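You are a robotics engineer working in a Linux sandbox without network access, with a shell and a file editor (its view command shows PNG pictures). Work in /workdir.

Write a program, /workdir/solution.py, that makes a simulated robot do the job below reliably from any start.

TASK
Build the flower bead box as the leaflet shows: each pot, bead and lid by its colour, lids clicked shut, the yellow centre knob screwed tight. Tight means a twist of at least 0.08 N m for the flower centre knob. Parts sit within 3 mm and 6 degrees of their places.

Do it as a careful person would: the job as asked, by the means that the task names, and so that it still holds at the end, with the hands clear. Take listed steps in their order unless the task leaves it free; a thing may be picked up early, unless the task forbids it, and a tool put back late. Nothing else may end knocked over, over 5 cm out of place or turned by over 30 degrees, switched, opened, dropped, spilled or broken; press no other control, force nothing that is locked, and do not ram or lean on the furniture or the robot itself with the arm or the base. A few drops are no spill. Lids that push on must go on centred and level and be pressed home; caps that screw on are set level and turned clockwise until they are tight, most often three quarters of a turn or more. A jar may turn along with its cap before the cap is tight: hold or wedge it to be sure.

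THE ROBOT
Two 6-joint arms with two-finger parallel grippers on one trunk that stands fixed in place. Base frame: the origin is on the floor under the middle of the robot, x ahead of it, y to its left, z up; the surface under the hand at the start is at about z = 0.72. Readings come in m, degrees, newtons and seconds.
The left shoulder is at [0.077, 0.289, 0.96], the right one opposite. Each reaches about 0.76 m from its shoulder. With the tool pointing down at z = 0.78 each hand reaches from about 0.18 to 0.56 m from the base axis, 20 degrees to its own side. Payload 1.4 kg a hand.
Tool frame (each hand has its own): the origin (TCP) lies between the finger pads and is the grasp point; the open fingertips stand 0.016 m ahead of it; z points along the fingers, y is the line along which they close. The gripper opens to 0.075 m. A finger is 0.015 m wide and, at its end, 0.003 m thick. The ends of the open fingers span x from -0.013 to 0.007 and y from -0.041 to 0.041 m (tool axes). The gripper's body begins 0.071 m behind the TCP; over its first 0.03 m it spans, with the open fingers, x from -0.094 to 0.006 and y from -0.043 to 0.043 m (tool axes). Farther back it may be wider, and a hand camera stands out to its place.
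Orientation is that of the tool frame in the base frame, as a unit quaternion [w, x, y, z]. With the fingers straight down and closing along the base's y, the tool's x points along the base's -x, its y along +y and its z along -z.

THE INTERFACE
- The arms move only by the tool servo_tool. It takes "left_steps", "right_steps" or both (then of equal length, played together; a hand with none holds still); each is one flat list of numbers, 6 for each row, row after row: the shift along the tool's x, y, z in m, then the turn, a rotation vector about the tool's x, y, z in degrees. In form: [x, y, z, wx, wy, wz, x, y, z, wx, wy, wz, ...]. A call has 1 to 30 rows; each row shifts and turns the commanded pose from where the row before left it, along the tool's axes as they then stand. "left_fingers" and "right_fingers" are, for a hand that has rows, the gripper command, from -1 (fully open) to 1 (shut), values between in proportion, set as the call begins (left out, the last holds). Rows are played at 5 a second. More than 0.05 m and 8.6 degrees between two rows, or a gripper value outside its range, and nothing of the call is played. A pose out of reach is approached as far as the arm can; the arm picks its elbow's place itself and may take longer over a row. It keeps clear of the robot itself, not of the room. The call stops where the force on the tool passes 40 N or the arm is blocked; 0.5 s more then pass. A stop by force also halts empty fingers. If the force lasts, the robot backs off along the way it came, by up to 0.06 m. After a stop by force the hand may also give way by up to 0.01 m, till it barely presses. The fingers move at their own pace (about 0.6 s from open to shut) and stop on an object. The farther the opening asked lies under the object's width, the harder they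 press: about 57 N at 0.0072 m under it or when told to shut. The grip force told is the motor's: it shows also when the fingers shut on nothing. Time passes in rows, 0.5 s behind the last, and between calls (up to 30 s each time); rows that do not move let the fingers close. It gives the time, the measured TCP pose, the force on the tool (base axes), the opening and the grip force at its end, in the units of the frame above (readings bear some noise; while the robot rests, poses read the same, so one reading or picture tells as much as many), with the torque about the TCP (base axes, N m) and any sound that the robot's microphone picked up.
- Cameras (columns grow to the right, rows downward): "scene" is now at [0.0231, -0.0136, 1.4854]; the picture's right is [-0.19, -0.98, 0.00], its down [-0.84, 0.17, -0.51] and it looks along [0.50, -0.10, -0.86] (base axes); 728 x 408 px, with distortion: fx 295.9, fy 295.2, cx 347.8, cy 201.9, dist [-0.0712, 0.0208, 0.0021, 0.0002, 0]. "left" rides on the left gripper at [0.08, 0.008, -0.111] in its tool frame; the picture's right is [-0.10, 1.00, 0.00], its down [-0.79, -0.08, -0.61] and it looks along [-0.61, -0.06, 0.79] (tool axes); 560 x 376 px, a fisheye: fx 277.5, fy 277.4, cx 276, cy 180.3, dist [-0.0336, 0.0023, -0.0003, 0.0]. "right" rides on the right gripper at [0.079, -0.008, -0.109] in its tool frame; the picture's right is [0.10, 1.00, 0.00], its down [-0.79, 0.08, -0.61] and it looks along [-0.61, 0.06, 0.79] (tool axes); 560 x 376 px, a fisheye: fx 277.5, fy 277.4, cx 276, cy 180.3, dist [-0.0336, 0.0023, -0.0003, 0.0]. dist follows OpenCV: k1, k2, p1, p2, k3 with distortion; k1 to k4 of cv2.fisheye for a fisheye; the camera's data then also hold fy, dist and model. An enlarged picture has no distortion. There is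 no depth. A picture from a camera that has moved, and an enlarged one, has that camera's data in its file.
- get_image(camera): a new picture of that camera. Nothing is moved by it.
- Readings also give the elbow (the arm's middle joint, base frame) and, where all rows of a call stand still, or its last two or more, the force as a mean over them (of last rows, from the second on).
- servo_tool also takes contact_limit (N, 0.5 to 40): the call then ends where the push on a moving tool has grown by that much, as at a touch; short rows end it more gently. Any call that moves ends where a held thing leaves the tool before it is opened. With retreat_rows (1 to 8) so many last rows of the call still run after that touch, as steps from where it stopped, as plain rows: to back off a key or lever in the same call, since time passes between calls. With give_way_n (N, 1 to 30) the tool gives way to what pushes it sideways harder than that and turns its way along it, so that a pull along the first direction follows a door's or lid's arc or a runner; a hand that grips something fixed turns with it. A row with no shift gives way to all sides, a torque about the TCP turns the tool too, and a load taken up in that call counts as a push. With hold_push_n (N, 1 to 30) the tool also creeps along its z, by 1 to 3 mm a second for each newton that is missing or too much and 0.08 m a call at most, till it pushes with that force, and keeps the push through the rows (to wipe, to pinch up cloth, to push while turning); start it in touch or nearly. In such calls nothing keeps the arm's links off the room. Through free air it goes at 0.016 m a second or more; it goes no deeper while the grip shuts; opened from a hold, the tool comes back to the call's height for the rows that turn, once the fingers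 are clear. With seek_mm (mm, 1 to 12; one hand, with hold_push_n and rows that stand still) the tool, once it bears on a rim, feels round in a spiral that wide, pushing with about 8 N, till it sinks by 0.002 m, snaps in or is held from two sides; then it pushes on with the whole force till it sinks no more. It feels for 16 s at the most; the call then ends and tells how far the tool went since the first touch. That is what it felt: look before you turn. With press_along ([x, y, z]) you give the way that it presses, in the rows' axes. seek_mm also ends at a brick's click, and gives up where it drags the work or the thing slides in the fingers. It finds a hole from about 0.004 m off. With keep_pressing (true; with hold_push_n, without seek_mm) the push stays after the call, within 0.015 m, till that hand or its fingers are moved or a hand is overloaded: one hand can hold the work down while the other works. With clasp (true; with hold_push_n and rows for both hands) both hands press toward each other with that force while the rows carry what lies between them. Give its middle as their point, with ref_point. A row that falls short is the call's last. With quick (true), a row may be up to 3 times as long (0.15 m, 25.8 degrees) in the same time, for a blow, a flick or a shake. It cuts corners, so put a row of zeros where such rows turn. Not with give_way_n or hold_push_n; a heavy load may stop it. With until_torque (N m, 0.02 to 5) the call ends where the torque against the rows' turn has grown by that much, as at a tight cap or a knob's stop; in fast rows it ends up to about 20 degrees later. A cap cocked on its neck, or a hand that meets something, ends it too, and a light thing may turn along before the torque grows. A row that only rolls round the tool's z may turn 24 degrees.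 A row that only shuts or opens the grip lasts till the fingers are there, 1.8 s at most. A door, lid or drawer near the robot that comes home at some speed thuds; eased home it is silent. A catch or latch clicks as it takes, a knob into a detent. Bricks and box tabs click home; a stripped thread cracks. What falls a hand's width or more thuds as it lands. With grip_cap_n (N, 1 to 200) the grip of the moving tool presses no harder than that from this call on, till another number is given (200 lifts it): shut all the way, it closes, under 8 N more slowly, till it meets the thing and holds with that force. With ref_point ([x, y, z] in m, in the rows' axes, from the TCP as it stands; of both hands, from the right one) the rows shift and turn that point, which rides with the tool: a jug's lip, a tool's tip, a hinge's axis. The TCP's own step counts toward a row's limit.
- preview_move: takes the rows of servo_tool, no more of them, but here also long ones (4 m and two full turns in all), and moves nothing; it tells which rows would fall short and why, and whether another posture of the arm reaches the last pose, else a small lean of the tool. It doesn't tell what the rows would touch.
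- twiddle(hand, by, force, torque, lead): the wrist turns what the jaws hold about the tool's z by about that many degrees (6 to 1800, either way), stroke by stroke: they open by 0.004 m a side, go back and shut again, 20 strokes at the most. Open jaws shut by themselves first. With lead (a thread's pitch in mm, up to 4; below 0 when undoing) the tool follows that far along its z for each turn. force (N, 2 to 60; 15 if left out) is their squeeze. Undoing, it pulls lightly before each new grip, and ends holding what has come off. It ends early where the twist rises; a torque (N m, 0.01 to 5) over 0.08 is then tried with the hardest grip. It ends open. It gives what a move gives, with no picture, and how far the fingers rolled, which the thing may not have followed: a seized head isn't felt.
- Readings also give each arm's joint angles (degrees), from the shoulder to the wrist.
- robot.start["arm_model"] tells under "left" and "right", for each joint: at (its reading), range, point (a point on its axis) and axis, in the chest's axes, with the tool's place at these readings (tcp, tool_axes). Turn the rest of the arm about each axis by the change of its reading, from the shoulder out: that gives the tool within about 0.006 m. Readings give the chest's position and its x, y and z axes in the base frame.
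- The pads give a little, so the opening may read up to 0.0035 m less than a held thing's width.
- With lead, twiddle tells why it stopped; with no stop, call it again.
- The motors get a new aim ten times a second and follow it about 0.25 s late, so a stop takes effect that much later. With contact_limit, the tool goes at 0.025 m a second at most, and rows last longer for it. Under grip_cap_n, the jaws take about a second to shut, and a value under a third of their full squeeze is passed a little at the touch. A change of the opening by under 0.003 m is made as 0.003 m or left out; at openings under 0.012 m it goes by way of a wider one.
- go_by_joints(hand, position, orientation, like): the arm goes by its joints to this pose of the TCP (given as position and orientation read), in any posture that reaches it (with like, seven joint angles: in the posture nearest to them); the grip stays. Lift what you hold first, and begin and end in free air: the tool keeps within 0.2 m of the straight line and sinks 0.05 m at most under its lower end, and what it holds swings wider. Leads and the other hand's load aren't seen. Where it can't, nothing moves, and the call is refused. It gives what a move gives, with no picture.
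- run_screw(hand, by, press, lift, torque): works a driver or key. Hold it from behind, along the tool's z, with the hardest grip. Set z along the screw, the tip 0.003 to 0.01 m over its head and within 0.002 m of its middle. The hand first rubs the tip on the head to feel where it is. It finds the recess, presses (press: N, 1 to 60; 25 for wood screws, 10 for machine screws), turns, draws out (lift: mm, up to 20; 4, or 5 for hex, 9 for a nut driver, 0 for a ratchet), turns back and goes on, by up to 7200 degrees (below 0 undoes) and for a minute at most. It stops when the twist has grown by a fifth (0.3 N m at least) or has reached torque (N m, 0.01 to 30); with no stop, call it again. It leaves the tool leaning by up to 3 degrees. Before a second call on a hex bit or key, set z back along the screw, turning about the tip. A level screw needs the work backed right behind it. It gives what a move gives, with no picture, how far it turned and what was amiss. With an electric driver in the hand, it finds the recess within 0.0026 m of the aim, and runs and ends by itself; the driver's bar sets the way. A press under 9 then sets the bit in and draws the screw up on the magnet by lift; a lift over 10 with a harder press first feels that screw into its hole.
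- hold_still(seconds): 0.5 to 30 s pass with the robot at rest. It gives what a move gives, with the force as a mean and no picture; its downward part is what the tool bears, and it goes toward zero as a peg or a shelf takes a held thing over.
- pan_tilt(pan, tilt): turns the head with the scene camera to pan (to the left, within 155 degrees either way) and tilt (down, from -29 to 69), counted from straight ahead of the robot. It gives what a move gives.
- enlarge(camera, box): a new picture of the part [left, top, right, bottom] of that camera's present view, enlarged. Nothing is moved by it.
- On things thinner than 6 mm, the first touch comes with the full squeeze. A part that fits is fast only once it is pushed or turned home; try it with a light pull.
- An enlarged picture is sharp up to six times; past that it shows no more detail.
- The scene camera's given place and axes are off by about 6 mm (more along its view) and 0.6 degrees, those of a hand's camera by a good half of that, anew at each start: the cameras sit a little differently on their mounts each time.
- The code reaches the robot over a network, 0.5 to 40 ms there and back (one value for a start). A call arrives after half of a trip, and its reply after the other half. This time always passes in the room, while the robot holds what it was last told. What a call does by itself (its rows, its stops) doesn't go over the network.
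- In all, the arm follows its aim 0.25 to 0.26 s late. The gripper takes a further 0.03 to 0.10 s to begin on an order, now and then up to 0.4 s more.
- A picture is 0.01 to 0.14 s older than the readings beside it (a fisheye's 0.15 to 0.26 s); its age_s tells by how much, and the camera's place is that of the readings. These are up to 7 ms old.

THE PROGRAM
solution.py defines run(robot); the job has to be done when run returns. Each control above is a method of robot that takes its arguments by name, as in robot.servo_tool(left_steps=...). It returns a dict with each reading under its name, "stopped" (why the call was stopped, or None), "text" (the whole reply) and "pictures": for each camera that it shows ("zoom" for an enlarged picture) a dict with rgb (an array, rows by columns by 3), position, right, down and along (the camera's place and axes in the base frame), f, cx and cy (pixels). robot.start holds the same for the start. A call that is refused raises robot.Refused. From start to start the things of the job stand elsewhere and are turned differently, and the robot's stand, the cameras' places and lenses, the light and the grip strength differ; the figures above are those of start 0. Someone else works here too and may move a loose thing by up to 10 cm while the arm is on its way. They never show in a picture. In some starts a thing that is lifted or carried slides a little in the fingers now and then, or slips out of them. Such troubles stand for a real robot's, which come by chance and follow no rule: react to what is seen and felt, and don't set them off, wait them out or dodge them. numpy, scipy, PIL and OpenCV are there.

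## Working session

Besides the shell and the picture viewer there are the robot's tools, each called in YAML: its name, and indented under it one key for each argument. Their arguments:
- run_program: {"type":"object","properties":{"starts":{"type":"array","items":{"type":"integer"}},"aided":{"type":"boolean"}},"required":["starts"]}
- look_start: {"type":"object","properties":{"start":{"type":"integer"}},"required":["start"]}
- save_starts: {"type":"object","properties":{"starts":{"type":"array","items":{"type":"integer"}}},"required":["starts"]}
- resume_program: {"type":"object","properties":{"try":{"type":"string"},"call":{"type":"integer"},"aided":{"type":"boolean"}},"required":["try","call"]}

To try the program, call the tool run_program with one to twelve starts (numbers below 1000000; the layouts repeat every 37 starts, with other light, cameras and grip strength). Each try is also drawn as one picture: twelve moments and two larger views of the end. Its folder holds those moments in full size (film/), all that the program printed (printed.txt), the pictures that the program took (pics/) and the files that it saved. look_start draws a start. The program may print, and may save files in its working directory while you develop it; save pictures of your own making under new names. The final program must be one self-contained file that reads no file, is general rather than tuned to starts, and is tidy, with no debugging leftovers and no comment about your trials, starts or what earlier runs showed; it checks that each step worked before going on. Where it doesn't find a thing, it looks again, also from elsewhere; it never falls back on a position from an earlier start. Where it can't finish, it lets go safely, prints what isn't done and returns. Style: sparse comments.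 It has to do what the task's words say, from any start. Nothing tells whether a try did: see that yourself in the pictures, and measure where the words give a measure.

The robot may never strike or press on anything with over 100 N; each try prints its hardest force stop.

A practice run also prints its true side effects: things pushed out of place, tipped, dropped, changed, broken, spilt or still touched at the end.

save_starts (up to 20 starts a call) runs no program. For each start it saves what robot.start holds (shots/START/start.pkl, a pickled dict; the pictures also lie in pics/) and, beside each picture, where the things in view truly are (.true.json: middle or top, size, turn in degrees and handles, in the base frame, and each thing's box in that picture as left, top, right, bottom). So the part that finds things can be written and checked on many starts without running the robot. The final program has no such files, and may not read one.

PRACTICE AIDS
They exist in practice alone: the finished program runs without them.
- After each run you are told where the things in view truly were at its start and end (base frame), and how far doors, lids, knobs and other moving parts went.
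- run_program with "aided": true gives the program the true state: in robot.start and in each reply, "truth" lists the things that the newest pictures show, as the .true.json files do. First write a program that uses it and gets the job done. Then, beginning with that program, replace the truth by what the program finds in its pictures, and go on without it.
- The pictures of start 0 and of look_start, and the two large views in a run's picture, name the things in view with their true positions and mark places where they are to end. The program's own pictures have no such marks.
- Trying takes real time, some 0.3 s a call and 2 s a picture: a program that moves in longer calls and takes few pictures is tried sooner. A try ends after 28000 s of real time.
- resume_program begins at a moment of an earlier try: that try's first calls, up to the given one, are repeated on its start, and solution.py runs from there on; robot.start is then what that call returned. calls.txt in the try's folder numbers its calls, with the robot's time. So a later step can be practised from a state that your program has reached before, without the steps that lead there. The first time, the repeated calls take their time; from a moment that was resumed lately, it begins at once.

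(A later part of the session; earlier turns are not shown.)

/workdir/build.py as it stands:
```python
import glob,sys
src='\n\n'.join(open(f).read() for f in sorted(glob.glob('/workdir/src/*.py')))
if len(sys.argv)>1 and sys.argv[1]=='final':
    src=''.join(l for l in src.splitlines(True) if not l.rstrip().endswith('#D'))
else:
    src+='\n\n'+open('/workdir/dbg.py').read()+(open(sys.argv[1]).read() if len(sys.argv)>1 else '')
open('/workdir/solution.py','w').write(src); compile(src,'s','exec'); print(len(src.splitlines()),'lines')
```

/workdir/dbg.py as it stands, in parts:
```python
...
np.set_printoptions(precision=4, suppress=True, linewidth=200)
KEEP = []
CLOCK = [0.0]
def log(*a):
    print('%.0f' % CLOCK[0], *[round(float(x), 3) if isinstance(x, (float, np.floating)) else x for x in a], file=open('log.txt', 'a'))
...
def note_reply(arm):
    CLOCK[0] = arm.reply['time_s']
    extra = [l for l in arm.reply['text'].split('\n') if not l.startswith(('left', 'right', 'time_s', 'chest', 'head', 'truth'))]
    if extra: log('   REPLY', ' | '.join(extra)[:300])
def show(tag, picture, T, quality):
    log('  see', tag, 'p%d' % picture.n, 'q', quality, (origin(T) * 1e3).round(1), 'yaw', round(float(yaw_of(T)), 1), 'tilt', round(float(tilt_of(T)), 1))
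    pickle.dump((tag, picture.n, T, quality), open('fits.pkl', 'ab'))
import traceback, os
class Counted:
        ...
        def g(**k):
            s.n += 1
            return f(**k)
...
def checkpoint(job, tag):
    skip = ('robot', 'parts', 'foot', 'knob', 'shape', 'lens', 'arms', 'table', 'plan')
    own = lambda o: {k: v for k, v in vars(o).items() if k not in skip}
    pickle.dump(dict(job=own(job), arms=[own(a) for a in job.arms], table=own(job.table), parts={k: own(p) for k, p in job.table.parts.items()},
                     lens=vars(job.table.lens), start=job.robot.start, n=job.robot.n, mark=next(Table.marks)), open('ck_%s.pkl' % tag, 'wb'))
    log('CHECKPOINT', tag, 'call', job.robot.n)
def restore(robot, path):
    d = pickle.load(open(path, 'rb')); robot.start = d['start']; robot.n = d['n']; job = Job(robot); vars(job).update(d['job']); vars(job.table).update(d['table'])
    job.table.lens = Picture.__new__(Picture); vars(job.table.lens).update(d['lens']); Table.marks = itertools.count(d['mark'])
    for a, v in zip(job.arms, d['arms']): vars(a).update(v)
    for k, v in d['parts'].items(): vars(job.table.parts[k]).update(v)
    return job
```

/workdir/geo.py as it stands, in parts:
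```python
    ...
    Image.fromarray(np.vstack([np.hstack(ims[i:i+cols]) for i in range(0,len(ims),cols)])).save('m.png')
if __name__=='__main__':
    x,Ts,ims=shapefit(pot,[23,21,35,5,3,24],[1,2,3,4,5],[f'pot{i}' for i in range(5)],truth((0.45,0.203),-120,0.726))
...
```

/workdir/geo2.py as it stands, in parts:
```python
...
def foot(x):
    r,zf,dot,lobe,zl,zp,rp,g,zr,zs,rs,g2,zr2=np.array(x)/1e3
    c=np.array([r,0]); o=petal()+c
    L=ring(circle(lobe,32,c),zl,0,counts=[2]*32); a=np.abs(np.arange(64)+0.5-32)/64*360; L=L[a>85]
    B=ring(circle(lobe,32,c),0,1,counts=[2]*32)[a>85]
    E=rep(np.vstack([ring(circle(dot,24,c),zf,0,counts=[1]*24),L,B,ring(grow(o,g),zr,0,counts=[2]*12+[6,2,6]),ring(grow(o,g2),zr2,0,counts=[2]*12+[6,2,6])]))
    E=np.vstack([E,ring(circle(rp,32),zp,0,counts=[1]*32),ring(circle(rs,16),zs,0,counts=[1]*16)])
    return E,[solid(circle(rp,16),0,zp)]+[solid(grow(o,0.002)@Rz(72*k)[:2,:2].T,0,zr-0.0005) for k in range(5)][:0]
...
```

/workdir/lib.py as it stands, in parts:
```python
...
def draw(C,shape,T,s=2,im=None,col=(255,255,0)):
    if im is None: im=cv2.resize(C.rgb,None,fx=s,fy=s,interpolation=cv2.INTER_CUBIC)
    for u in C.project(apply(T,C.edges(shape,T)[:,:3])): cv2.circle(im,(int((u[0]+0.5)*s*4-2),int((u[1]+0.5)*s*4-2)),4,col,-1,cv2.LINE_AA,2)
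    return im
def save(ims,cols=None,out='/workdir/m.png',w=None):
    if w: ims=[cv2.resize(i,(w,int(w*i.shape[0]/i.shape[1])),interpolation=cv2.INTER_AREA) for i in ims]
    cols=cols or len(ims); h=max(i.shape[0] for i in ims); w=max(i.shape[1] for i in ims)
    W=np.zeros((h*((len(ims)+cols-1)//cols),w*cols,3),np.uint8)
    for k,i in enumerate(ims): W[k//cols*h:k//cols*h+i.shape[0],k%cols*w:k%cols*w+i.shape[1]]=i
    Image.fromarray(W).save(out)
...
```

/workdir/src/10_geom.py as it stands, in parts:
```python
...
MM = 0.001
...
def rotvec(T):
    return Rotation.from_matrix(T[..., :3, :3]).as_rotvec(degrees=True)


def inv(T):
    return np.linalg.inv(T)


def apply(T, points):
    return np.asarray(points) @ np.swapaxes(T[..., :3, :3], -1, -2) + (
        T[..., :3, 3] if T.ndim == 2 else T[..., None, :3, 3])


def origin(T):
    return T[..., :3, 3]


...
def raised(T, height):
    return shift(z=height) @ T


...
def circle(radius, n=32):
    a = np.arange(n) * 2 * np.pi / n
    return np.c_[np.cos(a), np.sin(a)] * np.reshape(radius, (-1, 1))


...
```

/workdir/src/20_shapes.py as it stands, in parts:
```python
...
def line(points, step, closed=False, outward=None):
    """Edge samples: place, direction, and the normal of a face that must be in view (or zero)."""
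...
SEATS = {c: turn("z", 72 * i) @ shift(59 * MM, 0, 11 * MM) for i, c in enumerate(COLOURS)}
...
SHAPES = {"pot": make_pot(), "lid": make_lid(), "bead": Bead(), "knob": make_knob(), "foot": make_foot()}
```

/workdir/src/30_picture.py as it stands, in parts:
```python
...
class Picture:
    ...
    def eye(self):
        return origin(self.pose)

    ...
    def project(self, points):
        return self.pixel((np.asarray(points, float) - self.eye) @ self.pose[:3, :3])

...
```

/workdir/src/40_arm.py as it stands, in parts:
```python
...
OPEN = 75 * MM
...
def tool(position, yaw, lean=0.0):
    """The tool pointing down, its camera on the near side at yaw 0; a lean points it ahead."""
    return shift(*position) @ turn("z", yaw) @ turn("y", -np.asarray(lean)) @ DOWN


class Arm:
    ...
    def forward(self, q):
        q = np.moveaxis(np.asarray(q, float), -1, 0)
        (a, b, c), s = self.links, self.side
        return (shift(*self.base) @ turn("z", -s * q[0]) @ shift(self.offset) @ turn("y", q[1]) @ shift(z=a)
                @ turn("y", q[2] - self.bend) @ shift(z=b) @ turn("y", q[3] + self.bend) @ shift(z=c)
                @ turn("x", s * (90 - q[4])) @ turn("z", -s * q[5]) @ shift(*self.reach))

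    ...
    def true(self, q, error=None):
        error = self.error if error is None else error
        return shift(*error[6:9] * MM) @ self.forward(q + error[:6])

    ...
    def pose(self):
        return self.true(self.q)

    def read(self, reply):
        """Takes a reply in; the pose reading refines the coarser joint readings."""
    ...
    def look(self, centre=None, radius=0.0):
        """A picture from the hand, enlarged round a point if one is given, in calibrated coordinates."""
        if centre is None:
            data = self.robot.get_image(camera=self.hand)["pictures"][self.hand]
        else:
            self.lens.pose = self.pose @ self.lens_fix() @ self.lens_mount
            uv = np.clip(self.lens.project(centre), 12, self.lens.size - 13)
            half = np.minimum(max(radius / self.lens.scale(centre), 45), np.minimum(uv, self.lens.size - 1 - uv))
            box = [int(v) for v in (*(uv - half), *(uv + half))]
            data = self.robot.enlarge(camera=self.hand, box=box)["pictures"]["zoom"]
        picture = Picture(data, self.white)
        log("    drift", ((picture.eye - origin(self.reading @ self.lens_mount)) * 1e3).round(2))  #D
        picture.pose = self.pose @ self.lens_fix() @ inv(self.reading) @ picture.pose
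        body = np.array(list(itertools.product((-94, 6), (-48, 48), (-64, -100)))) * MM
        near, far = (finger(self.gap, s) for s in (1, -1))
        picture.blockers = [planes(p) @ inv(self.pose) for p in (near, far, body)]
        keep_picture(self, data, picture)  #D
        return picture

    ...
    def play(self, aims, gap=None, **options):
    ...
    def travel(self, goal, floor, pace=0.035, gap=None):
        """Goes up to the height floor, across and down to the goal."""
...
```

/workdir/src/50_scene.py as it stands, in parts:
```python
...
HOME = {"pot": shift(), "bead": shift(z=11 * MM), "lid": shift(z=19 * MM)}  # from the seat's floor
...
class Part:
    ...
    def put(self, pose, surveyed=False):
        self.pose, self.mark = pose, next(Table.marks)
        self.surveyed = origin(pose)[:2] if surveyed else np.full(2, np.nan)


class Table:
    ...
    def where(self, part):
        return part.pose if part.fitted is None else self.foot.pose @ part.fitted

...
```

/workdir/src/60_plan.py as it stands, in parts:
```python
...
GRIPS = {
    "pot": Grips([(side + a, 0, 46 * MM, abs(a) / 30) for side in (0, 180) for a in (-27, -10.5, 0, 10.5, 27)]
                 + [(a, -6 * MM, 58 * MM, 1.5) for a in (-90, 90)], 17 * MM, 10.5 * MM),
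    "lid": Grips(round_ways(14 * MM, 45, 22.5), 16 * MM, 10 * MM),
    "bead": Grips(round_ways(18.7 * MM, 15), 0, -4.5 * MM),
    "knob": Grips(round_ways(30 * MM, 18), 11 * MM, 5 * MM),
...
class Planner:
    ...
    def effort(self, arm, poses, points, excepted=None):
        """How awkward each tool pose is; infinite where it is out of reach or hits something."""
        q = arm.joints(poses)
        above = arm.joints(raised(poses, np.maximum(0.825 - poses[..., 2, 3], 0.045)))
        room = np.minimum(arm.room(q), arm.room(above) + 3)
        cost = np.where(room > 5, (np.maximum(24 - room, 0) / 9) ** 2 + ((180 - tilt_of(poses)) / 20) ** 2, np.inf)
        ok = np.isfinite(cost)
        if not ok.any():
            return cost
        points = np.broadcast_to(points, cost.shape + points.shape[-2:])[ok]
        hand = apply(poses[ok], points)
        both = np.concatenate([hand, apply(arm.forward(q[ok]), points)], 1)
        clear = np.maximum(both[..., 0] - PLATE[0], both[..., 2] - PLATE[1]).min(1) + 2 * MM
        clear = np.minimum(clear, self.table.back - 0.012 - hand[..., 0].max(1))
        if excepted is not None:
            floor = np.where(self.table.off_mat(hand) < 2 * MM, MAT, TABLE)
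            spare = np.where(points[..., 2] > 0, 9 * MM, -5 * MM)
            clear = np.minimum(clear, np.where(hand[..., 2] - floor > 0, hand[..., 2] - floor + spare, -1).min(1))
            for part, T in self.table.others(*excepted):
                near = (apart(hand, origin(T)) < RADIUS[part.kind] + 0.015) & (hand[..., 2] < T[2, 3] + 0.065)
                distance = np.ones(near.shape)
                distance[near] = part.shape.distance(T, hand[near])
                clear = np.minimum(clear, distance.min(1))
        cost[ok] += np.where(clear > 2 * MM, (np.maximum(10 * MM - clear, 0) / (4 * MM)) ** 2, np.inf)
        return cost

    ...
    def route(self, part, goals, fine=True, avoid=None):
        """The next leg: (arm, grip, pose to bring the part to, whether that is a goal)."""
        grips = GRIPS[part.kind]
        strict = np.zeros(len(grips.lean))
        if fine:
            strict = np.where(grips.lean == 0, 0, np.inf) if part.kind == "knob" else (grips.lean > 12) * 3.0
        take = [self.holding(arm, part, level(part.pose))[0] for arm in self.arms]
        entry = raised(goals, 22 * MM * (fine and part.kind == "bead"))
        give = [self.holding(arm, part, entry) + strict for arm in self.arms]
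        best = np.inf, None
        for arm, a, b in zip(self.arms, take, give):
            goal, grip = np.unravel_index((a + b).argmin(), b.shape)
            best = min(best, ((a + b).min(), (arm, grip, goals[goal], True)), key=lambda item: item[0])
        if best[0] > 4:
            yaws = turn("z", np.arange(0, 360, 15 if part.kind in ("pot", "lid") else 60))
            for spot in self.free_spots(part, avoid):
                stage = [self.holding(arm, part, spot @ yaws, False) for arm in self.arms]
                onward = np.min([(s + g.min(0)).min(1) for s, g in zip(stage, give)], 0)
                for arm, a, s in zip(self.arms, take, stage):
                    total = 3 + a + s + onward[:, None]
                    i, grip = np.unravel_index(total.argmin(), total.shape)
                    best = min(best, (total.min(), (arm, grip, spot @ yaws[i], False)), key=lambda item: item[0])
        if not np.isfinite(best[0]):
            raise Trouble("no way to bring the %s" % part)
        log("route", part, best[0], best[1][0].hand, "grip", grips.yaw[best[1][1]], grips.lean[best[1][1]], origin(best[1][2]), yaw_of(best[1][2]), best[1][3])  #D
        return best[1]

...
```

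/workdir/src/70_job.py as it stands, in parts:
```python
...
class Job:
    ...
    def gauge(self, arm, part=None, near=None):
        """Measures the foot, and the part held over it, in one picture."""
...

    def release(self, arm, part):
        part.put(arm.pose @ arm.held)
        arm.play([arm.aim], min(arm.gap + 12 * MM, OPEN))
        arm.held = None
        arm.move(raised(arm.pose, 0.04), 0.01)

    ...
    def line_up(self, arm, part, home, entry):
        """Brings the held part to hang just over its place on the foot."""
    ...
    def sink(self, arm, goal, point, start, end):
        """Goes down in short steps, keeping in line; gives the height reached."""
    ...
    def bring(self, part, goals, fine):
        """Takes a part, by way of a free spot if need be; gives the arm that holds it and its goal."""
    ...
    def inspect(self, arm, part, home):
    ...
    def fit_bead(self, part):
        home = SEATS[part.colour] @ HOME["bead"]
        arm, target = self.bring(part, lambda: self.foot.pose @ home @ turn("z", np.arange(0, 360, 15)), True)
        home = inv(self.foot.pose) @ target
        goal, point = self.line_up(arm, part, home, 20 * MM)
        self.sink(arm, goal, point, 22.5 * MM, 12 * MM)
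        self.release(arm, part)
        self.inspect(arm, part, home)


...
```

```bash
cd /workdir; awk '$1>=503' runs/014_start1/log.txt | grep -v -E "nudge|drift" | cut -c1-130 | tail -52; grep drift runs/014_start1/log.txt | tr -d '[]' | awk '{m=sqrt($3*$3+$4*$4+$5*$5); if(m>0.2) n++; if(m>M) M=m} END{print n, NR, M}'
cat > vw.py <<'EOF'
from lib import *
import lib
def load(run,n):
    d=pickle.load(open(f'/workdir/runs/{run}/p{n:03d}.pkl','rb')); d['rgb']=cv2.imdecode(d['png'],1)
    C=Picture(d,d['white']); C.pose=d['pose']; C.blockers=list(d['blockers']); C.d=d; C.n=n; return C
def fits(run):
    out=[]; f=open(f'/workdir/runs/{run}/fits.pkl','rb')
    while True:
        try: out.append(pickle.load(f))
        except EOFError: return out
def view(run,ns,cols=3,w=520,marks=True):
    F=fits(run); ims=[]
    for n in ns:
        C=load(run,n); im=cv2.resize(C.rgb,None,fx=2,fy=2,interpolation=cv2.INTER_CUBIC)
        im=(255*(im/255/ (np.percentile(im,99.5)/255)).clip(0,1)**0.8).astype(np.uint8)
        for tag,k,T,q in F:
            if k==n and marks:
                kind=tag.split()[-1]; kind='foot' if kind not in SHAPES else kind
                draw(C,SHAPES[kind],T,2,im,(255,255,0) if kind!='foot' else (0,255,0))
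        cv2.putText(im,str(n),(10,50),0,1.6,(255,255,255),3); ims.append(im)
    save(ims,min(cols,len(ims)),w=w)
if __name__=='__main__':
    a=sys.argv; view(a[1],[int(x) for x in a[3:]],*[int(x) for x in a[2].split(':')])
EOF
python3 vw.py 014_start1 3:500:0 38 42 68 77 78 80
```

```text
548   in hand moved [-0.1922  0.0458  0.191 ] [-0.1 -0.2 -0. ] gap 18.0
548   see foot p80 q 0.834 [418.2 -15.  726.1] yaw -1.1 tilt 0.1
548   miss [-0.9547  0.2077 -0.4733] [ 0.  -0.3  0. ]
548     settle [-1.   0.2 -0.5  0.  -0.3  0. ]
549     settle [-0.3  1.1 -0.4  0.1 -0.3  0. ]
550     settle [ 1.  -1.   2.  -0.4 -0.4 -0. ]
552     settle [ 0.2 -0.1  1.2 -0.1 -0.2 -0. ]
553     settle [ 0.  -0.5  0.6 -0.2 -0.1 -0. ]
554     settle [ 0.6 -1.8  1.6 -0.3 -0.2 -0.1]
555     settle [ 0.8 -1.7  2.8 -0.  -0.4 -0.1]
556     settle [ 0.6 -1.4  1.   0.3 -0.3 -0. ]
557     settle [ 1.5  0.3  1.1  0.6 -0.3  0.1]
558     settle [ 0.4 -1.   0.8  0.2  0.   0. ]
560     settle [-0.2 -0.9  0.6  0.4  0.  -0. ]
561     settle [ 0.7 -0.2  0.4  0.6 -0.2  0. ]
562     settle [-1.   1.4 -2.3  0.8  0.2  0.1]
562   see held red bead p81 q 0.93 [478.1 -17.2 773. ] yaw -1.2 tilt 0.4
562   in hand moved [-0.0747  0.2746  0.2183] [ 0.5  0.1 -0. ] gap 18.0
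562   see foot p81 q 0.838 [418.9 -14.9 725.9] yaw -1.1 tilt 0.1
562   miss [-0.2861  1.2343 -2.5199] [0.3 0.  0.2]
562     settle [-0.3  1.2 -2.5  0.3  0.   0.2]
563     settle [ 0.7 -0.5  2.  -0.4 -0.2  0. ]
564     settle [ 0.3  0.1 -0.6 -0.1 -0.   0.1]
564   see held red bead p82 q 0.919 [477.8 -16.2 771. ] yaw -1.1 tilt 0.2
564   in hand moved [ 0.2679 -0.1127 -0.073 ] [-0.2 -0.1 -0. ] gap 18.0
564   see foot p82 q 0.816 [418.4 -15.4 726.1] yaw -1.1 tilt 0.1
564   miss [-0.392  -0.3128 -0.4173] [ 0.1  0.1 -0. ]
564     settle [-0.4 -0.3 -2.5  0.1  0.1 -0. ]
566     settle [ 0.3  0.1 -0.3  0.1  0.   0. ]
566     settle [ 0.3  0.1 -2.4  0.1  0.   0. ]
567     settle [ 0.7 -0.1 -0.5 -0.1 -0.1  0.1]
568     settle [ 1.3 -0.4  0.7 -0.1 -0.2 -0.1]
569     settle [ 0.8 -0.6  0.4 -0.2 -0.1 -0.1]
569     settle [ 0.8 -0.6 -1.7 -0.2 -0.1 -0.1]
570     settle [ 2.6 -1.5  3.6 -0.5 -0.5 -0.1]
572     settle [ 1.4 -1.5  3.2 -0.5 -0.3 -0.1]
573     settle [-2.4  2.9 -3.9  0.6  0.7  0.3]
573     settle [-2.4  2.9 -6.   0.6  0.7  0.3]
574     settle [ 0.4 -1.3 -1.1 -0.2  0.2  0.1]
575     settle [ 0.2 -0.6 -0.5  0.1  0.1 -0. ]
576     settle [ 1.3 -1.   2.7 -0.  -0.1  0. ]
576     settle [ 1.3 -1.   0.6 -0.  -0.1  0. ]
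578     settle [-0.8  0.3 -1.7  0.5  0.5  0. ]
579     settle [ 0.9 -0.4  1.1  0.2  0.1  0. ]
580     settle [ 1.2 -0.3  1.   0.1  0.2  0.1]
580   sunk [-1.1581  0.3317 10.9776]
584   see foot p83 q 0.665 [418.7 -15.  726.1] yaw -1.3 tilt 0.1
584   see fitted red bead p83 q 0.385 [475.7 -12.1 745. ] yaw -1.2 tilt 1.7
584 FITTED red bead [-2.18  4.12 -3.09] [0.3 1.7 0. ]
584 CHECKPOINT beadred call 424
584 route purple bead 1.891 left grip 285.0 0.0 [0.4382 0.0407 0.748 ] 85.747 True
590   see purple bead p84 q 0.438 [229.8 146.4 746.4] yaw -0.0 tilt 2.6
71 72 2.02042
```

View /workdir/m.png

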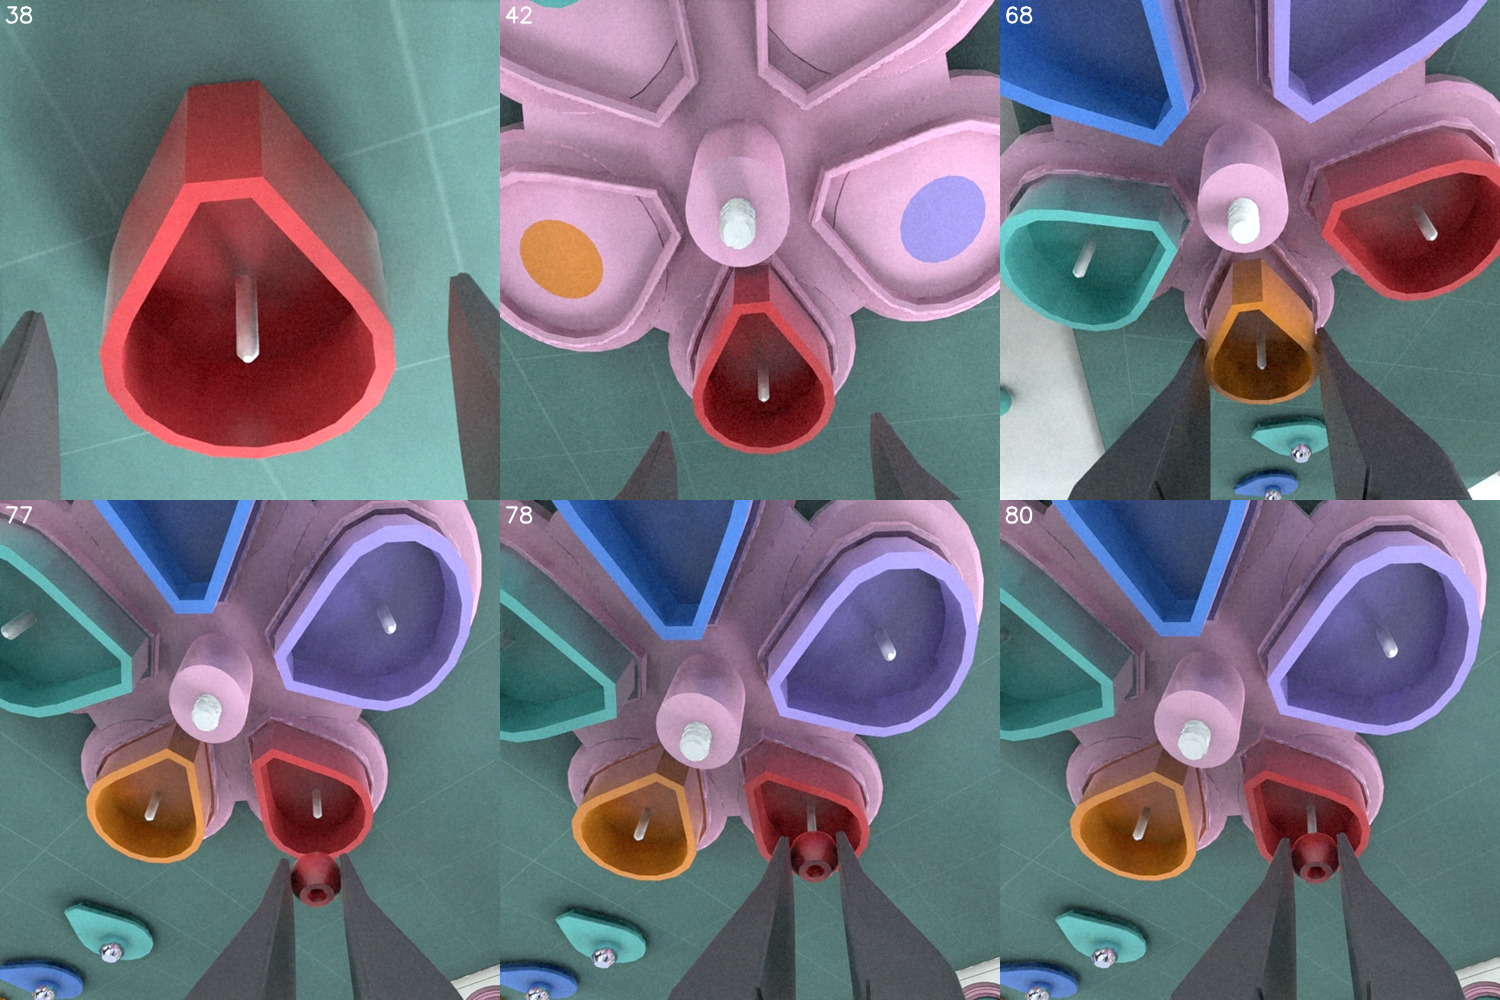

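```bash
cd /workdir; grep drift runs/014_start1/log.txt | sed -n '22,72p' | tr -d '[]' | awk '{printf "%s:%s,%s,%s  ",$1,$3,$4,$5}'; echo; awk '$1>=548 && $1<=580' runs/014_start1/log.txt | grep -E "nudge" | cut -c1-130; sed -n '395,400p' runs/014_start1/calls.txt | cut -c1-200
```

```text
168:0.01,0.25,-0.22  173:0.29,-0.37,-0.23  179:-0.24,-1.,-0.13  185:0.19,-0.04,-0.07  191:0.29,-0.09,-0.33  198:0.56,0.05,-0.14  204:0.41,0.17,-0.21  210:0.24,-0.13,0.11  228:0.38,-0.25,-0.09  234:-0.09,0.54,-0.23  238:0.11,0.37,-0.44  245:0.04,0.27,-0.21  251:-0.32,0.22,-0.45  261:-0.35,0.52,0.05  264:-0.45,0.45,-0.21  279:-0.21,0.46,-0.03  290:-0.53,-0.97,-0.23  295:-0.2,-0.54,-0.39  300:-0.69,-0.67,-0.22  311:-0.17,0.11,-0.04  320:0.28,0.2,-0.44  322:0.11,-0.22,-0.16  336:0.15,0.37,-0.11  342:0.27,-0.03,-0.26  346:0.29,-0.27,0.21  355:0.17,-0.18,-0.24  366:-0.85,-0.66,-0.04  375:-0.6,-0.42,-0.41  390:-0.69,-0.54,-0.16  396:0.49,-0.09,-0.13  400:0.57,-0.2,0.11  411:0.46,-0.1,0.25  418:0.31,-0.57,-0.  434:0.29,-0.56,0.04  447:0.15,-1.08,0.02  456:0.24,-0.61,0.28  460:-0.15,-0.99,-0.13  466:0.29,-0.88,-0.22  467:0.15,-1.03,-0.22  482:0.15,-0.86,0.28  487:0.47,-0.33,0.02  490:0.58,-0.18,-0.03  498:0.41,-0.24,-0.01  503:0.26,-0.25,0.02  520:0.6,-0.46,0.14  534:0.62,-0.23,-0.2  548:0.14,-0.16,0.15  562:0.43,-0.23,-0.04  564:0.62,-0.12,0.08  584:0.61,-0.27,-0.29  590:0.17,-0.51,-0.1  
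548     nudge [ 0.    0.03  0.    0.05  0.22 -0.03] [-0.01  0.01 -0.05  0.04  0.03 -0.07]
549     nudge [ 0.    0.05  0.    0.15 -0.12  0.04] [ 0.11  0.04 -0.05  0.03 -0.03  0.11]
550     nudge [ 0.    0.04  0.    0.17  0.21 -0.02] [ 0.02  0.06  0.42 -0.04  0.33 -0.01]
552     nudge [ 0.   -0.23  0.   -0.13 -0.06 -0.01] [-0.01 -0.27  0.36 -0.47 -0.09 -0.  ]
553     nudge [ 0.   -0.14  0.    0.05  0.01 -0.01] [-0.02 -0.11  0.09 -0.    0.07 -0.01]
554     nudge [ 0.   -0.07  0.   -0.02 -0.12 -0.01] [-0.07 -0.16  0.54 -0.25 -0.01 -0.02]
555     nudge [ 0.   -0.18  0.   -0.2  -0.32 -0.01] [-0.09 -0.    0.28 -0.29 -0.31  0.02]
556     nudge [ 0.   -0.33  0.   -0.12 -0.28 -0.07] [-0.05 -0.51  0.59 -0.4  -0.19 -0.12]
557     nudge [ 0.   -0.11  0.   -0.2  -0.23  0.02] [ 0.12 -0.09  0.2  -0.24 -0.27 -0.  ]
558     nudge [ 0.   -0.12  0.   -0.12  0.37  0.07] [ 0.   -0.06  0.06 -0.04  0.54  0.02]
560     nudge [ 0.   -0.09  0.   -0.14 -0.16  0.05] [-0.08  0.06 -0.15  0.01 -0.14 -0.03]
561     nudge [ 0.   -0.07  0.   -0.03 -0.24  0.05] [ 0.02 -0.11  0.15 -0.04 -0.29  0.03]
562     nudge [ 0.   -0.05  0.   -0.11  0.1   0.02] [ 0.05  0.04 -0.67  0.26  0.05 -0.04]
563     nudge [ 0.    0.29  0.   -0.    0.27  0.12] [ 0.06  0.58 -0.11  0.1   0.43  0.12]
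564     nudge [ 0.   -0.23  0.   -0.01  0.02  0.02] [-0.01 -0.4   0.21 -0.1  -0.11 -0.01]
566     nudge [ 0.    0.29  0.   -0.19 -0.14  0.02] [ 0.05  0.23  0.04 -0.17 -0.07  0.02]
567     nudge [ 0.    0.29  0.   -0.25  0.07  0.02] [ 0.05  0.27 -0.1   0.01  0.08 -0.02]
568     nudge [ 0.    0.07  0.   -0.18  0.12  0.06] [-0.01  0.01  0.28 -0.2  -0.02  0.22]
569     nudge [ 0.   -0.08  0.   -0.21  0.12 -0.16] [-0.01  0.02 -0.11  0.06  0.08 -0.07]
570     nudge [ 0.    0.2   0.   -0.38 -0.   -0.1 ] [ 0.04  0.55  0.12 -0.14  0.01  0.08]
572     nudge [ 0.   -0.41  0.   -0.33  0.09 -0.16] [-0.03 -0.01 -0.07 -0.11  0.13 -0.08]
573     nudge [ 0.   -0.36  0.   -0.16 -0.12 -0.09] [ 0.03 -0.93  0.26 -0.84 -0.34 -0.32]
574     nudge [0.   0.68 0.   0.28 0.3  0.24] [-0.06  0.2   0.71  0.01  0.32  0.08]
575     nudge [ 0.    0.13  0.   -0.33 -0.21  0.13] [-0.03  0.03  0.08 -0.23 -0.2   0.1 ]
576     nudge [ 0.    0.06  0.   -0.16 -0.1   0.02] [ 0.    0.27  0.18 -0.21 -0.1   0.02]
578     nudge [ 0.   -0.06  0.   -0.29 -0.    0.  ] [-0.03 -0.54  0.58 -0.8  -0.01 -0.03]
579     nudge [ 0.    0.19  0.    0.03 -0.06  0.02] [ 0.04  0.3   0.01  0.12 -0.03  0.02]
580     nudge [ 0.   -0.12  0.   -0.11  0.07  0.01] [ 0.07 -0.06  0.1  -0.04  0.13 -0.02]
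395 552.7 s servo_tool
396 553.8 s servo_tool
397 555.0 s servo_tool
398 556.1 s servo_tool
399 557.3 s servo_tool
400 558.4 s servo_tool
```

```bash
cd /workdir; cat > drv2.py <<'EOF'
def run(robot):
    robot=Counted(robot); job=restore(robot,'/workdir/runs/014_start1/ck_potorange.pkl')
    arm=job.arms[0]; g=GRIPS['bead']; out=[]
    try:
        i=np.where((g.yaw==330)&(g.lean==12))[0][0]
        for name,T in (('far',raised(job.foot.pose@SEATS['red']@g.poses[i],0.07)),('near',tool((0.33,0.1,0.81),-20))):
            arm.travel(T,0.83,gap=0.02); log(name,arm.q.round(1),(arm.q-arm.aim).round(2),arm.stick.round(2).tolist())
            for k in range(3):
                b=arm.q; arm.play([b]*2); log('hold',(arm.q-b).round(2))
            for j in (1,2,3):
                for A in (0.6,-0.6,1.0,-1.0,1.4,-1.4,1.8,-1.8,2.2,-2.2):
                    b=arm.q; p=np.eye(6)[j]*A; arm.play([b+p,b+p,b]); log('pulse',j,A,(arm.q-b).round(2))
            for j in (1,2,3):
                b=arm.q
                for A in (0.5,1.0,1.3,1.6,1.9,2.2,2.5,2.8,1.5,0.5,0,-0.3,-0.6,-0.9,-1.2,-1.5,-1.8):
                    arm.play([b+np.eye(6)[j]*A]); log('step',j,A,(arm.q-b).round(2))
    except Exception: print(traceback.format_exc()[-700:])
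EOF
python3 build.py drv2.py
```

```text
1353 lines
```

resume_program:
  try: "014_start1"
  call: 336

```text
start 1: the program ran to its end; ended at 641 s after 170 calls; force stops 0; side effects: none; picture: runs/015_start1/film.png
truly, at the start (base frame, m): flower box foot middle [0.476, -0.03, 0.751], turned -90.0 degrees; round bead middle [0.411, 0.165, 0.734], turned -31.0 degrees; petal pot middle [0.4, 0.253, 0.738], turned -120.0 degrees; petal pot middle [0.485, 0.296, 0.738], turned -50.0 degrees; round bead middle [0.395, -0.195, 0.734], turned -90.0 degrees; round bead middle [0.299, -0.174, 0.728], turned 2.0 degrees; petal pot middle [0.489, 0.212, 0.738], turned -105.0 degrees; petal pot middle [0.489, 0.123, 0.738], turned -70.0 degrees; round bead middle [0.296, 0.132, 0.728], turned -16.0 degrees; petal pot middle [0.411, 0.386, 0.738], turned -122.0 degrees; round bead middle [0.233, 0.157, 0.728], turned 60.0 degrees; petal lid middle [0.399, -0.257, 0.738], turned -75.0 degrees; petal lid middle [0.475, -0.349, 0.738], turned 104.0 degrees; petal lid middle [0.489, -0.184, 0.738], turned -100.0 degrees; petal lid middle [0.49, -0.273, 0.738], turned -65.0 degrees; petal lid middle [0.377, -0.358, 0.738], turned -91.0 degrees
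truly, at the end (base frame, m): flower box foot middle [0.43, -0.012, 0.751], turned -91.0 degrees; round bead middle [0.411, 0.165, 0.734], turned -31.0 degrees; petal pot middle [0.439, -0.062, 0.749], turned -163.0 degrees; petal pot middle [0.441, 0.039, 0.749], turned -19.0 degrees; round bead middle [0.395, -0.195, 0.734], turned -90.0 degrees; round bead middle [0.299, -0.174, 0.728], turned 2.0 degrees; petal pot middle [0.478, -0.012, 0.749], turned -91.0 degrees; petal pot middle [0.382, 0.02, 0.749], turned 53.0 degrees; round bead middle [0.296, 0.132, 0.728], turned -16.0 degrees; petal pot middle [0.381, -0.042, 0.749], turned 125.0 degrees; round bead middle [0.233, 0.157, 0.728], turned 60.0 degrees; petal lid middle [0.399, -0.257, 0.738], turned -75.0 degrees; petal lid middle [0.475, -0.349, 0.738], turned 104.0 degrees; petal lid middle [0.489, -0.184, 0.738], turned -100.0 degrees; petal lid middle [0.49, -0.273, 0.738], turned -65.0 degrees; petal lid middle [0.377, -0.358, 0.738], turned -91.0 degrees
```

```bash
cd /workdir; python3 - <<'EOF'
import re
L=open('runs/015_start1/log.txt').read().splitlines()
cur=None
for l in L:
    t=l.split()
    if t[1] in('far','near'): print('\n'+l); continue
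    v=[float(x) for x in re.findall(r'-?\d+\.\d*',l[l.index('['):])]
    key=t[1]+(t[2] if t[1]!='hold' else '')
    if key!=cur: print('\n'+key,end=': '); cur=key
    print((t[3] if t[1]!='hold' else '')+'>'+','.join('%d'%round(x*100) for x in v[1:4]),end='  ')
EOF
```

```text
485 far [37.7 63.  41.4 59.7 90.6  5.6] [ 0.13 -0.43 -0.73  0.56 -0.47 -0.61] [[0.45, 1.73, 0.95, 0.93, 0.56, 0.63], [0.61, 2.43, 1.0, 0.92, 1.15, 0.64]]

hold: >14,1,18  >-6,18,-17  >0,0,0  
pulse1: 0.6>0,0,0  -0.6>-2,8,-7  1.0>8,-17,6  -1.0>-6,9,-4  1.4>8,-47,34  -1.4>8,-45,16  1.8>-6,38,-18  -1.8>2,83,-18  2.2>62,-13,3  -2.2>12,-25,17  
pulse2: 0.6>-9,41,-9  -0.6>5,-41,11  1.0>-3,60,-5  -1.0>10,-51,10  1.4>-13,40,-10  -1.4>12,9,-2  1.8>-2,134,-23  -1.8>13,-26,0  2.2>-16,-57,37  -2.2>8,-133,37  
pulse3: 0.6>-14,10,37  -0.6>-6,10,-8  1.0>2,23,13  -1.0>-6,-40,18  1.4>6,-29,92  -1.4>0,-3,-1  1.8>-1,1,91  -1.8>4,-9,-52  2.2>3,-22,73  -2.2>-1,3,-83  
step1: 0.5>-4,16,-1  1.0>10,0,1  1.3>21,20,-10  1.6>40,-8,13  1.9>42,-7,13  2.2>53,21,-24  2.5>165,-12,11  2.8>180,-4,1  1.5>218,-92,59  0.5>201,-64,46  0>206,-86,55  -0.3>191,-62,50  -0.6>169,-59,40  -0.9>149,-32,28  -1.2>126,-49,35  -1.5>114,-55,39  -1.8>109,-53,38  
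step2: 0.5>16,3,-4  1.0>11,42,-9  1.3>21,62,0  1.6>17,74,-5  1.9>22,163,-8  2.2>26,185,-1  2.5>24,193,-4  2.8>25,193,-3  1.5>11,183,-7  0.5>7,129,-11  0>11,32,3  -0.3>-5,-22,-11  -0.6>-12,-128,23  -0.9>-8,-139,28  -1.2>-6,-146,29  -1.5>-14,-248,45  -1.8>-24,-277,67  
step3: 0.5>-2,-3,47  1.0>22,27,75  1.3>9,98,58  1.6>11,66,95  1.9>24,67,113  2.2>3,79,156  2.5>8,67,168  2.8>5,50,236  1.5>11,-51,236  0.5>-2,-23,136  0>10,-51,88  -0.3>2,-29,60  -0.6>0,-54,56  -0.9>2,-59,40  -1.2>18,15,-96  -1.5>-1,-20,-131  -1.8>-1,-20,-131  
565 near [ 35.3  31.8 103.   42.2  90.4  14.6] [ 0.3   0.23 -0.44  0.32  0.29 -0.54] [[0.45, 1.73, 0.95, 0.93, 0.56, 0.63], [0.61, 2.43, 1.0, 0.92, 1.15, 0.64]]

hold: >0,-4,2  >0,0,0  >0,-1,-1  
pulse1: 0.6>0,0,0  -0.6>1,-2,-1  1.0>0,0,0  -1.0>-1,2,2  1.4>18,-3,2  -1.4>0,-1,-3  1.8>52,1,2  -1.8>0,1,-1  2.2>122,1,5  -2.2>-9,1,-4  
pulse2: 0.6>2,-2,5  -0.6>-4,3,-3  1.0>0,19,-3  -1.0>0,-3,2  1.4>-1,21,-3  -1.4>-2,-71,2  1.8>2,79,8  -1.8>5,-96,-12  2.2>0,78,9  -2.2>-1,-127,-4  
pulse3: 0.6>-2,28,-1  -0.6>-1,2,-10  1.0>2,0,8  -1.0>-3,-1,-37  1.4>4,0,58  -1.4>-1,-2,-20  1.8>-5,2,43  -1.8>8,-3,-114  2.2>-4,4,83  -2.2>1,-1,-44  
step1: 0.5>4,-4,22  1.0>6,-3,14  1.3>24,-2,16  1.6>43,-3,14  1.9>93,-4,14  2.2>92,0,10  2.5>125,4,11  2.8>165,4,11  1.5>160,-1,12  0.5>152,0,16  0>148,-1,21  -0.3>146,-3,24  -0.6>138,-2,15  -0.9>97,-5,18  -1.2>72,-6,22  -1.5>59,-9,23  -1.8>7,-2,13  
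step2: 0.5>11,-1,0  1.0>17,16,-1  1.3>12,53,0  1.6>14,53,3  1.9>15,109,3  2.2>14,152,4  2.5>12,167,3  2.8>14,213,4  1.5>16,209,10  0.5>16,155,-1  0>17,77,6  -0.3>21,38,8  -0.6>13,9,6  -0.9>14,-2,-2  -1.2>11,-79,2  -1.5>12,-92,4  -1.8>10,-102,0  
step3: 0.5>0,3,1  1.0>1,5,8  1.3>2,2,82  1.6>4,-1,108  1.9>-1,3,130  2.2>4,1,155  2.5>4,1,173  2.8>2,3,178  1.5>4,1,169  0.5>2,2,146  0>6,-1,110  -0.3>7,-3,58  -0.6>4,0,-3  -0.9>7,-3,-42  -1.2>8,-7,-51  -1.5>6,-8,-100  -1.8>8,-8,-108  
```

```bash
cd /workdir; cat > t9.py <<'EOF'
from vw import *
run='014_start1'; F=fits(run); ims=[]
for n in (38,44,58):
    C=load(run,n); T=[f[2] for f in F if f[1]==n][0]; s=4
    im=cv2.resize(C.rgb,None,fx=s,fy=s,interpolation=cv2.INTER_CUBIC); im=(255*(im/np.percentile(im,99.5)).clip(0,1)**0.7).astype(np.uint8)
    for z in range(0,27,2):
        u=(C.project(apply(T,[0,0,z*MM]))+0.5)*s; cv2.line(im,(int(u[0])+40,int(u[1])),(int(u[0])+70,int(u[1])),(255,255,0),2); cv2.putText(im,str(z),(int(u[0])+75,int(u[1])+8),0,0.9,(255,255,0),2); cv2.circle(im,(int(u[0]),int(u[1])),3,(0,255,0),-1)
    u=((C.project(apply(T,[0,0,12*MM]))+0.5)*s).astype(int); ims.append(im[u[1]-330:u[1]+330,u[0]-200:u[0]+200])
save(ims)
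EOF
python3 t9.py
```

```text
(no output)
```

View /workdir/m.png

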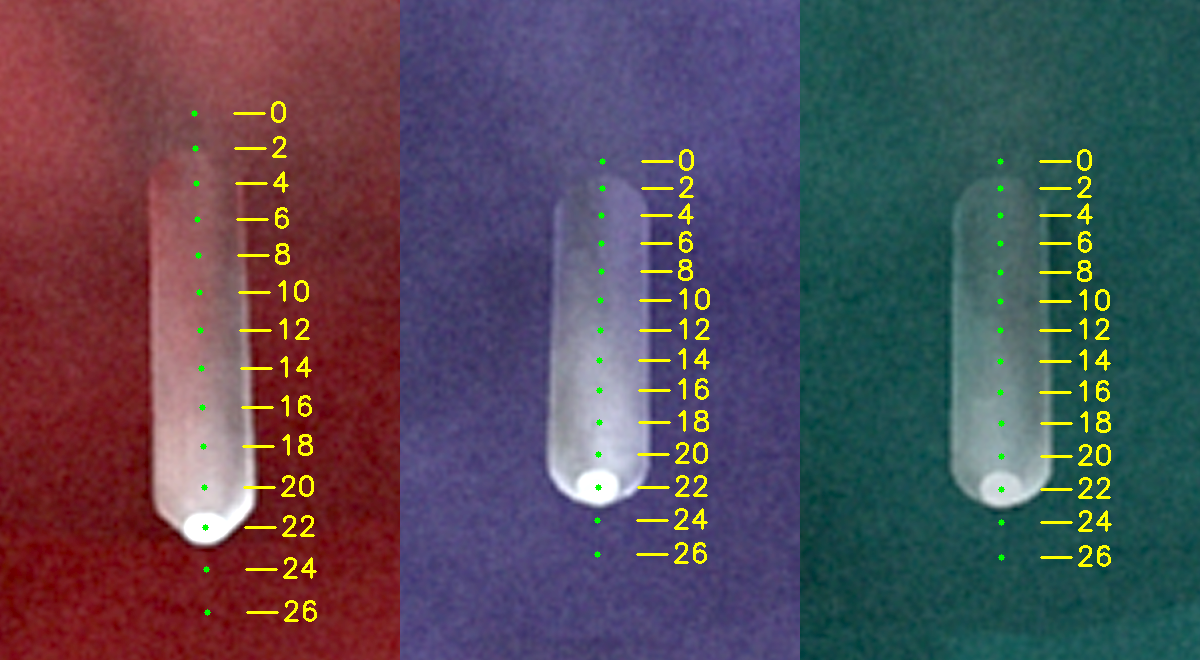

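```bash
cd /workdir; python3 - <<'EOF'
p='src/60_plan.py'; s=open(p).read()
s=s.replace('''        ok = np.isfinite(cost)
        if not ok.any():''','''        cost += np.nan_to_num(np.maximum(arm.bend + 60 - q[..., 2], 0) / 16) ** 2  # a straight elbow wanders
        ok = np.isfinite(cost)
        if not ok.any():''')
s=s.replace('''        strict = np.zeros(len(grips.lean))
        if fine:
            strict = np.where(grips.lean == 0, 0, np.inf) if part.kind == "knob" else (grips.lean > 12) * 3.0
''','''        strict = np.where((grips.lean != 0) & fine & (part.kind == "knob"), np.inf, 0)
''')
s=s.replace("if best[0] > 4:","if best[0] > 5:").replace("total = 3 + a + s","total = 4 + a + s")
open(p,'w').write(s)
p='src/70_job.py'; s=open(p).read()
s=s.replace('''    def release(self, arm, part):
        part.put(arm.pose @ arm.held)
        arm.play([arm.aim], min(arm.gap + 12 * MM, OPEN))''','''    def release(self, arm, part, by=12 * MM):
        part.put(arm.pose @ arm.held)
        arm.play([arm.aim], min(arm.gap + by, OPEN))''')
s=s.replace('''        self.sink(arm, goal, point, 22.5 * MM, 12 * MM)
        self.release(arm, part)''','''        self.sink(arm, goal, point, 22.5 * MM, 12.5 * MM)
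        self.release(arm, part, 4.5 * MM)''')
open(p,'w').write(s)
p='dbg.py'; s=open(p).read()
s=s.replace('''    CLOCK[0] = arm.reply['time_s']
''','''    CLOCK[0] = arm.reply['time_s']
    if arm.aim is not None and not arm.reply['stopped']:
        near = arm.forward(arm.q + np.vstack([np.zeros(6), np.eye(6) * 0.01]))
        J = np.c_[origin(near[1:]) - origin(near[0]), np.radians(rotvec(near[1:] @ inv(near[0])))] / np.radians(0.01)
        w = np.r_[arm.reply[arm.hand + '_wrist_force'], arm.reply[arm.hand + '_moment']]
        TAU.append((arm.hand, CLOCK[0], arm.aim - arm.q, J @ w, w, arm.q)); pickle.dump(TAU[-1], open('tau.pkl', 'ab'))
''').replace("KEEP = []","KEEP = []; TAU = []")
open(p,'w').write(s)
EOF
cat > drv2.py <<'EOF'
def run(robot):
    robot=Counted(robot); job=restore(robot,'/workdir/runs/014_start1/ck_potorange.pkl'); self=job
    try:
        job.fit_bead(job.table.parts['bead','orange']); checkpoint(job,'bead')
        part=job.table.parts['lid','orange']; home=SEATS['orange']@HOME['lid']
        arm,_=self.bring(part,lambda:(self.foot.pose@home)[None],True)
        goal,point=self.line_up(arm,part,home,5.5*MM); checkpoint(job,'lidover')
        D=np.array([t[2] for t in TAU]); Q=np.array([t[3] for t in TAU])
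        K=np.array([-np.polyfit(np.radians(D[:,j]),Q[:,j],1)[0] for j in range(6)]); log('K',K); K=np.clip(np.abs(K),5,100)
        self.sink(arm,goal,point,8*MM,3*MM); log('force',TAU[-1][4]); self.gauge(arm,part)
        for F in (4,8,12,16,20,24,28):
            near=arm.true(arm.q+np.vstack([np.zeros(6),np.eye(6)*0.01])); z=apply(near,[point])[:,0,2]; lever=-(z[1:]-z[0])/np.radians(0.01)
            off=np.degrees(F*lever/K); arm.play([arm.q+off]*3)
            log('press',F,(apply(arm.pose,point)-apply(goal,point))*1e3,rotvec(goal@inv(arm.pose)).round(1),TAU[-1][4],arm.gap)
        arm.play([arm.q]); self.gauge(arm,part); self.release(arm,part); self.inspect(arm,part,home)
    except Exception: print(traceback.format_exc()[-700:])
EOF
python3 build.py drv2.py
```

```text
1356 lines
```

resume_program:
  try: "014_start1"
  call: 336

```text
start 1: the program ran to its end; ended at 597 s after 85 calls; force stops 0; side effects: petal orange lid is still touched; picture: runs/016_start1/film.png
truly, at the start (base frame, m): flower box foot middle [0.476, -0.03, 0.751], turned -90.0 degrees; round bead middle [0.411, 0.165, 0.734], turned -31.0 degrees; petal pot middle [0.4, 0.253, 0.738], turned -120.0 degrees; petal pot middle [0.485, 0.296, 0.738], turned -50.0 degrees; round bead middle [0.395, -0.195, 0.734], turned -90.0 degrees; round bead middle [0.299, -0.174, 0.728], turned 2.0 degrees; petal pot middle [0.489, 0.212, 0.738], turned -105.0 degrees; petal pot middle [0.489, 0.123, 0.738], turned -70.0 degrees; round bead middle [0.296, 0.132, 0.728], turned -16.0 degrees; petal pot middle [0.411, 0.386, 0.738], turned -122.0 degrees; round bead middle [0.233, 0.157, 0.728], turned 60.0 degrees; petal lid middle [0.399, -0.257, 0.738], turned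 -75.0 degrees; petal lid middle [0.475, -0.349, 0.738], turned 104.0 degrees; petal lid middle [0.489, -0.184, 0.738], turned -100.0 degrees; petal lid middle [0.49, -0.273, 0.738], turned -65.0 degrees; petal lid middle [0.377, -0.358, 0.738], turned -91.0 degrees
truly, at the end (base frame, m): flower box foot middle [0.43, -0.012, 0.751], turned -91.0 degrees; round bead middle [0.411, 0.165, 0.734], turned -31.0 degrees; petal pot middle [0.44, -0.062, 0.749], turned -163.0 degrees; petal pot middle [0.441, 0.039, 0.749], turned -19.0 degrees; round bead middle [0.299, -0.174, 0.728], turned 2.0 degrees; petal pot middle [0.478, -0.012, 0.749], turned -91.0 degrees; petal pot middle [0.382, 0.02, 0.749], turned 53.0 degrees; round bead middle [0.296, 0.132, 0.728], turned -16.0 degrees; petal pot middle [0.381, -0.042, 0.749], turned 125.0 degrees; round bead middle [0.233, 0.157, 0.728], turned 60.0 degrees; petal lid middle [0.399, -0.257, 0.738], turned -75.0 degrees; petal lid middle [0.44, -0.062, 0.767], turned -163.0 degrees; petal lid middle [0.489, -0.184, 0.738], turned -100.0 degrees; petal lid middle [0.49, -0.273, 0.738], turned -65.0 degrees; work board middle [0.53, -0.03, 0.723], turned -90.0 degrees; flower box leaflet middle [0.805, -0.03, 0.853], turned -90.0 degrees
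Traceback (most recent call last):
  File "solution.py", line 1353, in run
    off=np.degrees(F*lever/K); arm.play([arm.q+off]*3)
                               ~~~~~~~~^^^^^^^^^^^^^^^
  File "solution.py", line 629, in play
    raise Trouble(self.reply["stopped"])
<run_path>.Trouble: stopped in row 3 (right hand): the arm was blocked; the commanded pose is now the measured one
```

```bash
cd /workdir; cat > lg.sh <<'EOF'
#!/bin/bash
grep -v -E "settle|nudge|drift|learn|in hand|see " runs/$1*/log.txt | cut -c1-170
EOF
chmod +x lg.sh; ./lg.sh 016
```

```text
0 route orange bead 1.891 right grip 15.0 0.0 [ 0.4353 -0.0739  0.7496] -73.376 True
524   miss [-0.0368  0.7105 -0.0567] [-0.6 -0.5  0.1]
527   miss [-0.3807 -0.301  -0.0482] [-0.4 -0.1  0.2]
542   sunk [ 1.7155  2.0144 21.2669]
546 FITTED orange bead [-1.43  4.41  9.6 ] [1.5 0.1 0. ]
546 CHECKPOINT bead call 381
546 route orange lid 1.571 right grip 202.5 0.0 [ 0.4356 -0.0672  0.7554] -72.175 True
580   miss [ 0.9706 -0.8583  0.1896] [-1.  -1.3 -0.2]
584   miss [ 0.0993 -0.1078  0.5422] [ 0.2 -0.2 -0. ]
584 CHECKPOINT lidover call 409
584 K [23.2931 46.6296 61.9909 27.8502 -0.3933  6.6921]
590   sunk [0.2564 0.1426 2.9654]
590 force [-0.1   0.8  -0.2   0.03 -0.01  0.05]
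592 press 4 [-1.6675  0.7235  0.7533] [ 0.1 -0.8 -0.1] [ 1.3  -0.6   4.3  -0.04  0.02  0.01] 0.014
593 press 8 [-2.5696  0.4813 -0.4972] [ 0.1 -1.  -0.1] [-2.7  -2.8  11.9  -0.09 -0.11  0.02] 0.014
594 press 12 [-3.1104  0.5657 -1.6513] [ 0.2 -1.2 -0.1] [-4.9  -3.9  18.8   0.   -0.22  0.05] 0.014
595    REPLY heard: snap
595 press 16 [-4.6517  0.8528 -3.383 ] [ 0.3 -1.5 -0.1] [-2.5  -3.   26.2   0.04 -0.23  0.08] 0.014
596 press 20 [-8.692  -2.0015 -9.5194] [ 1.2 -2.7  0.1] [ 2.5   0.6  30.1  -0.1  -0.28  0.11] 0.014
597    REPLY stops so far: 1 | stopped in row 3 (right hand): the arm was blocked; the commanded pose is now the measured one
```

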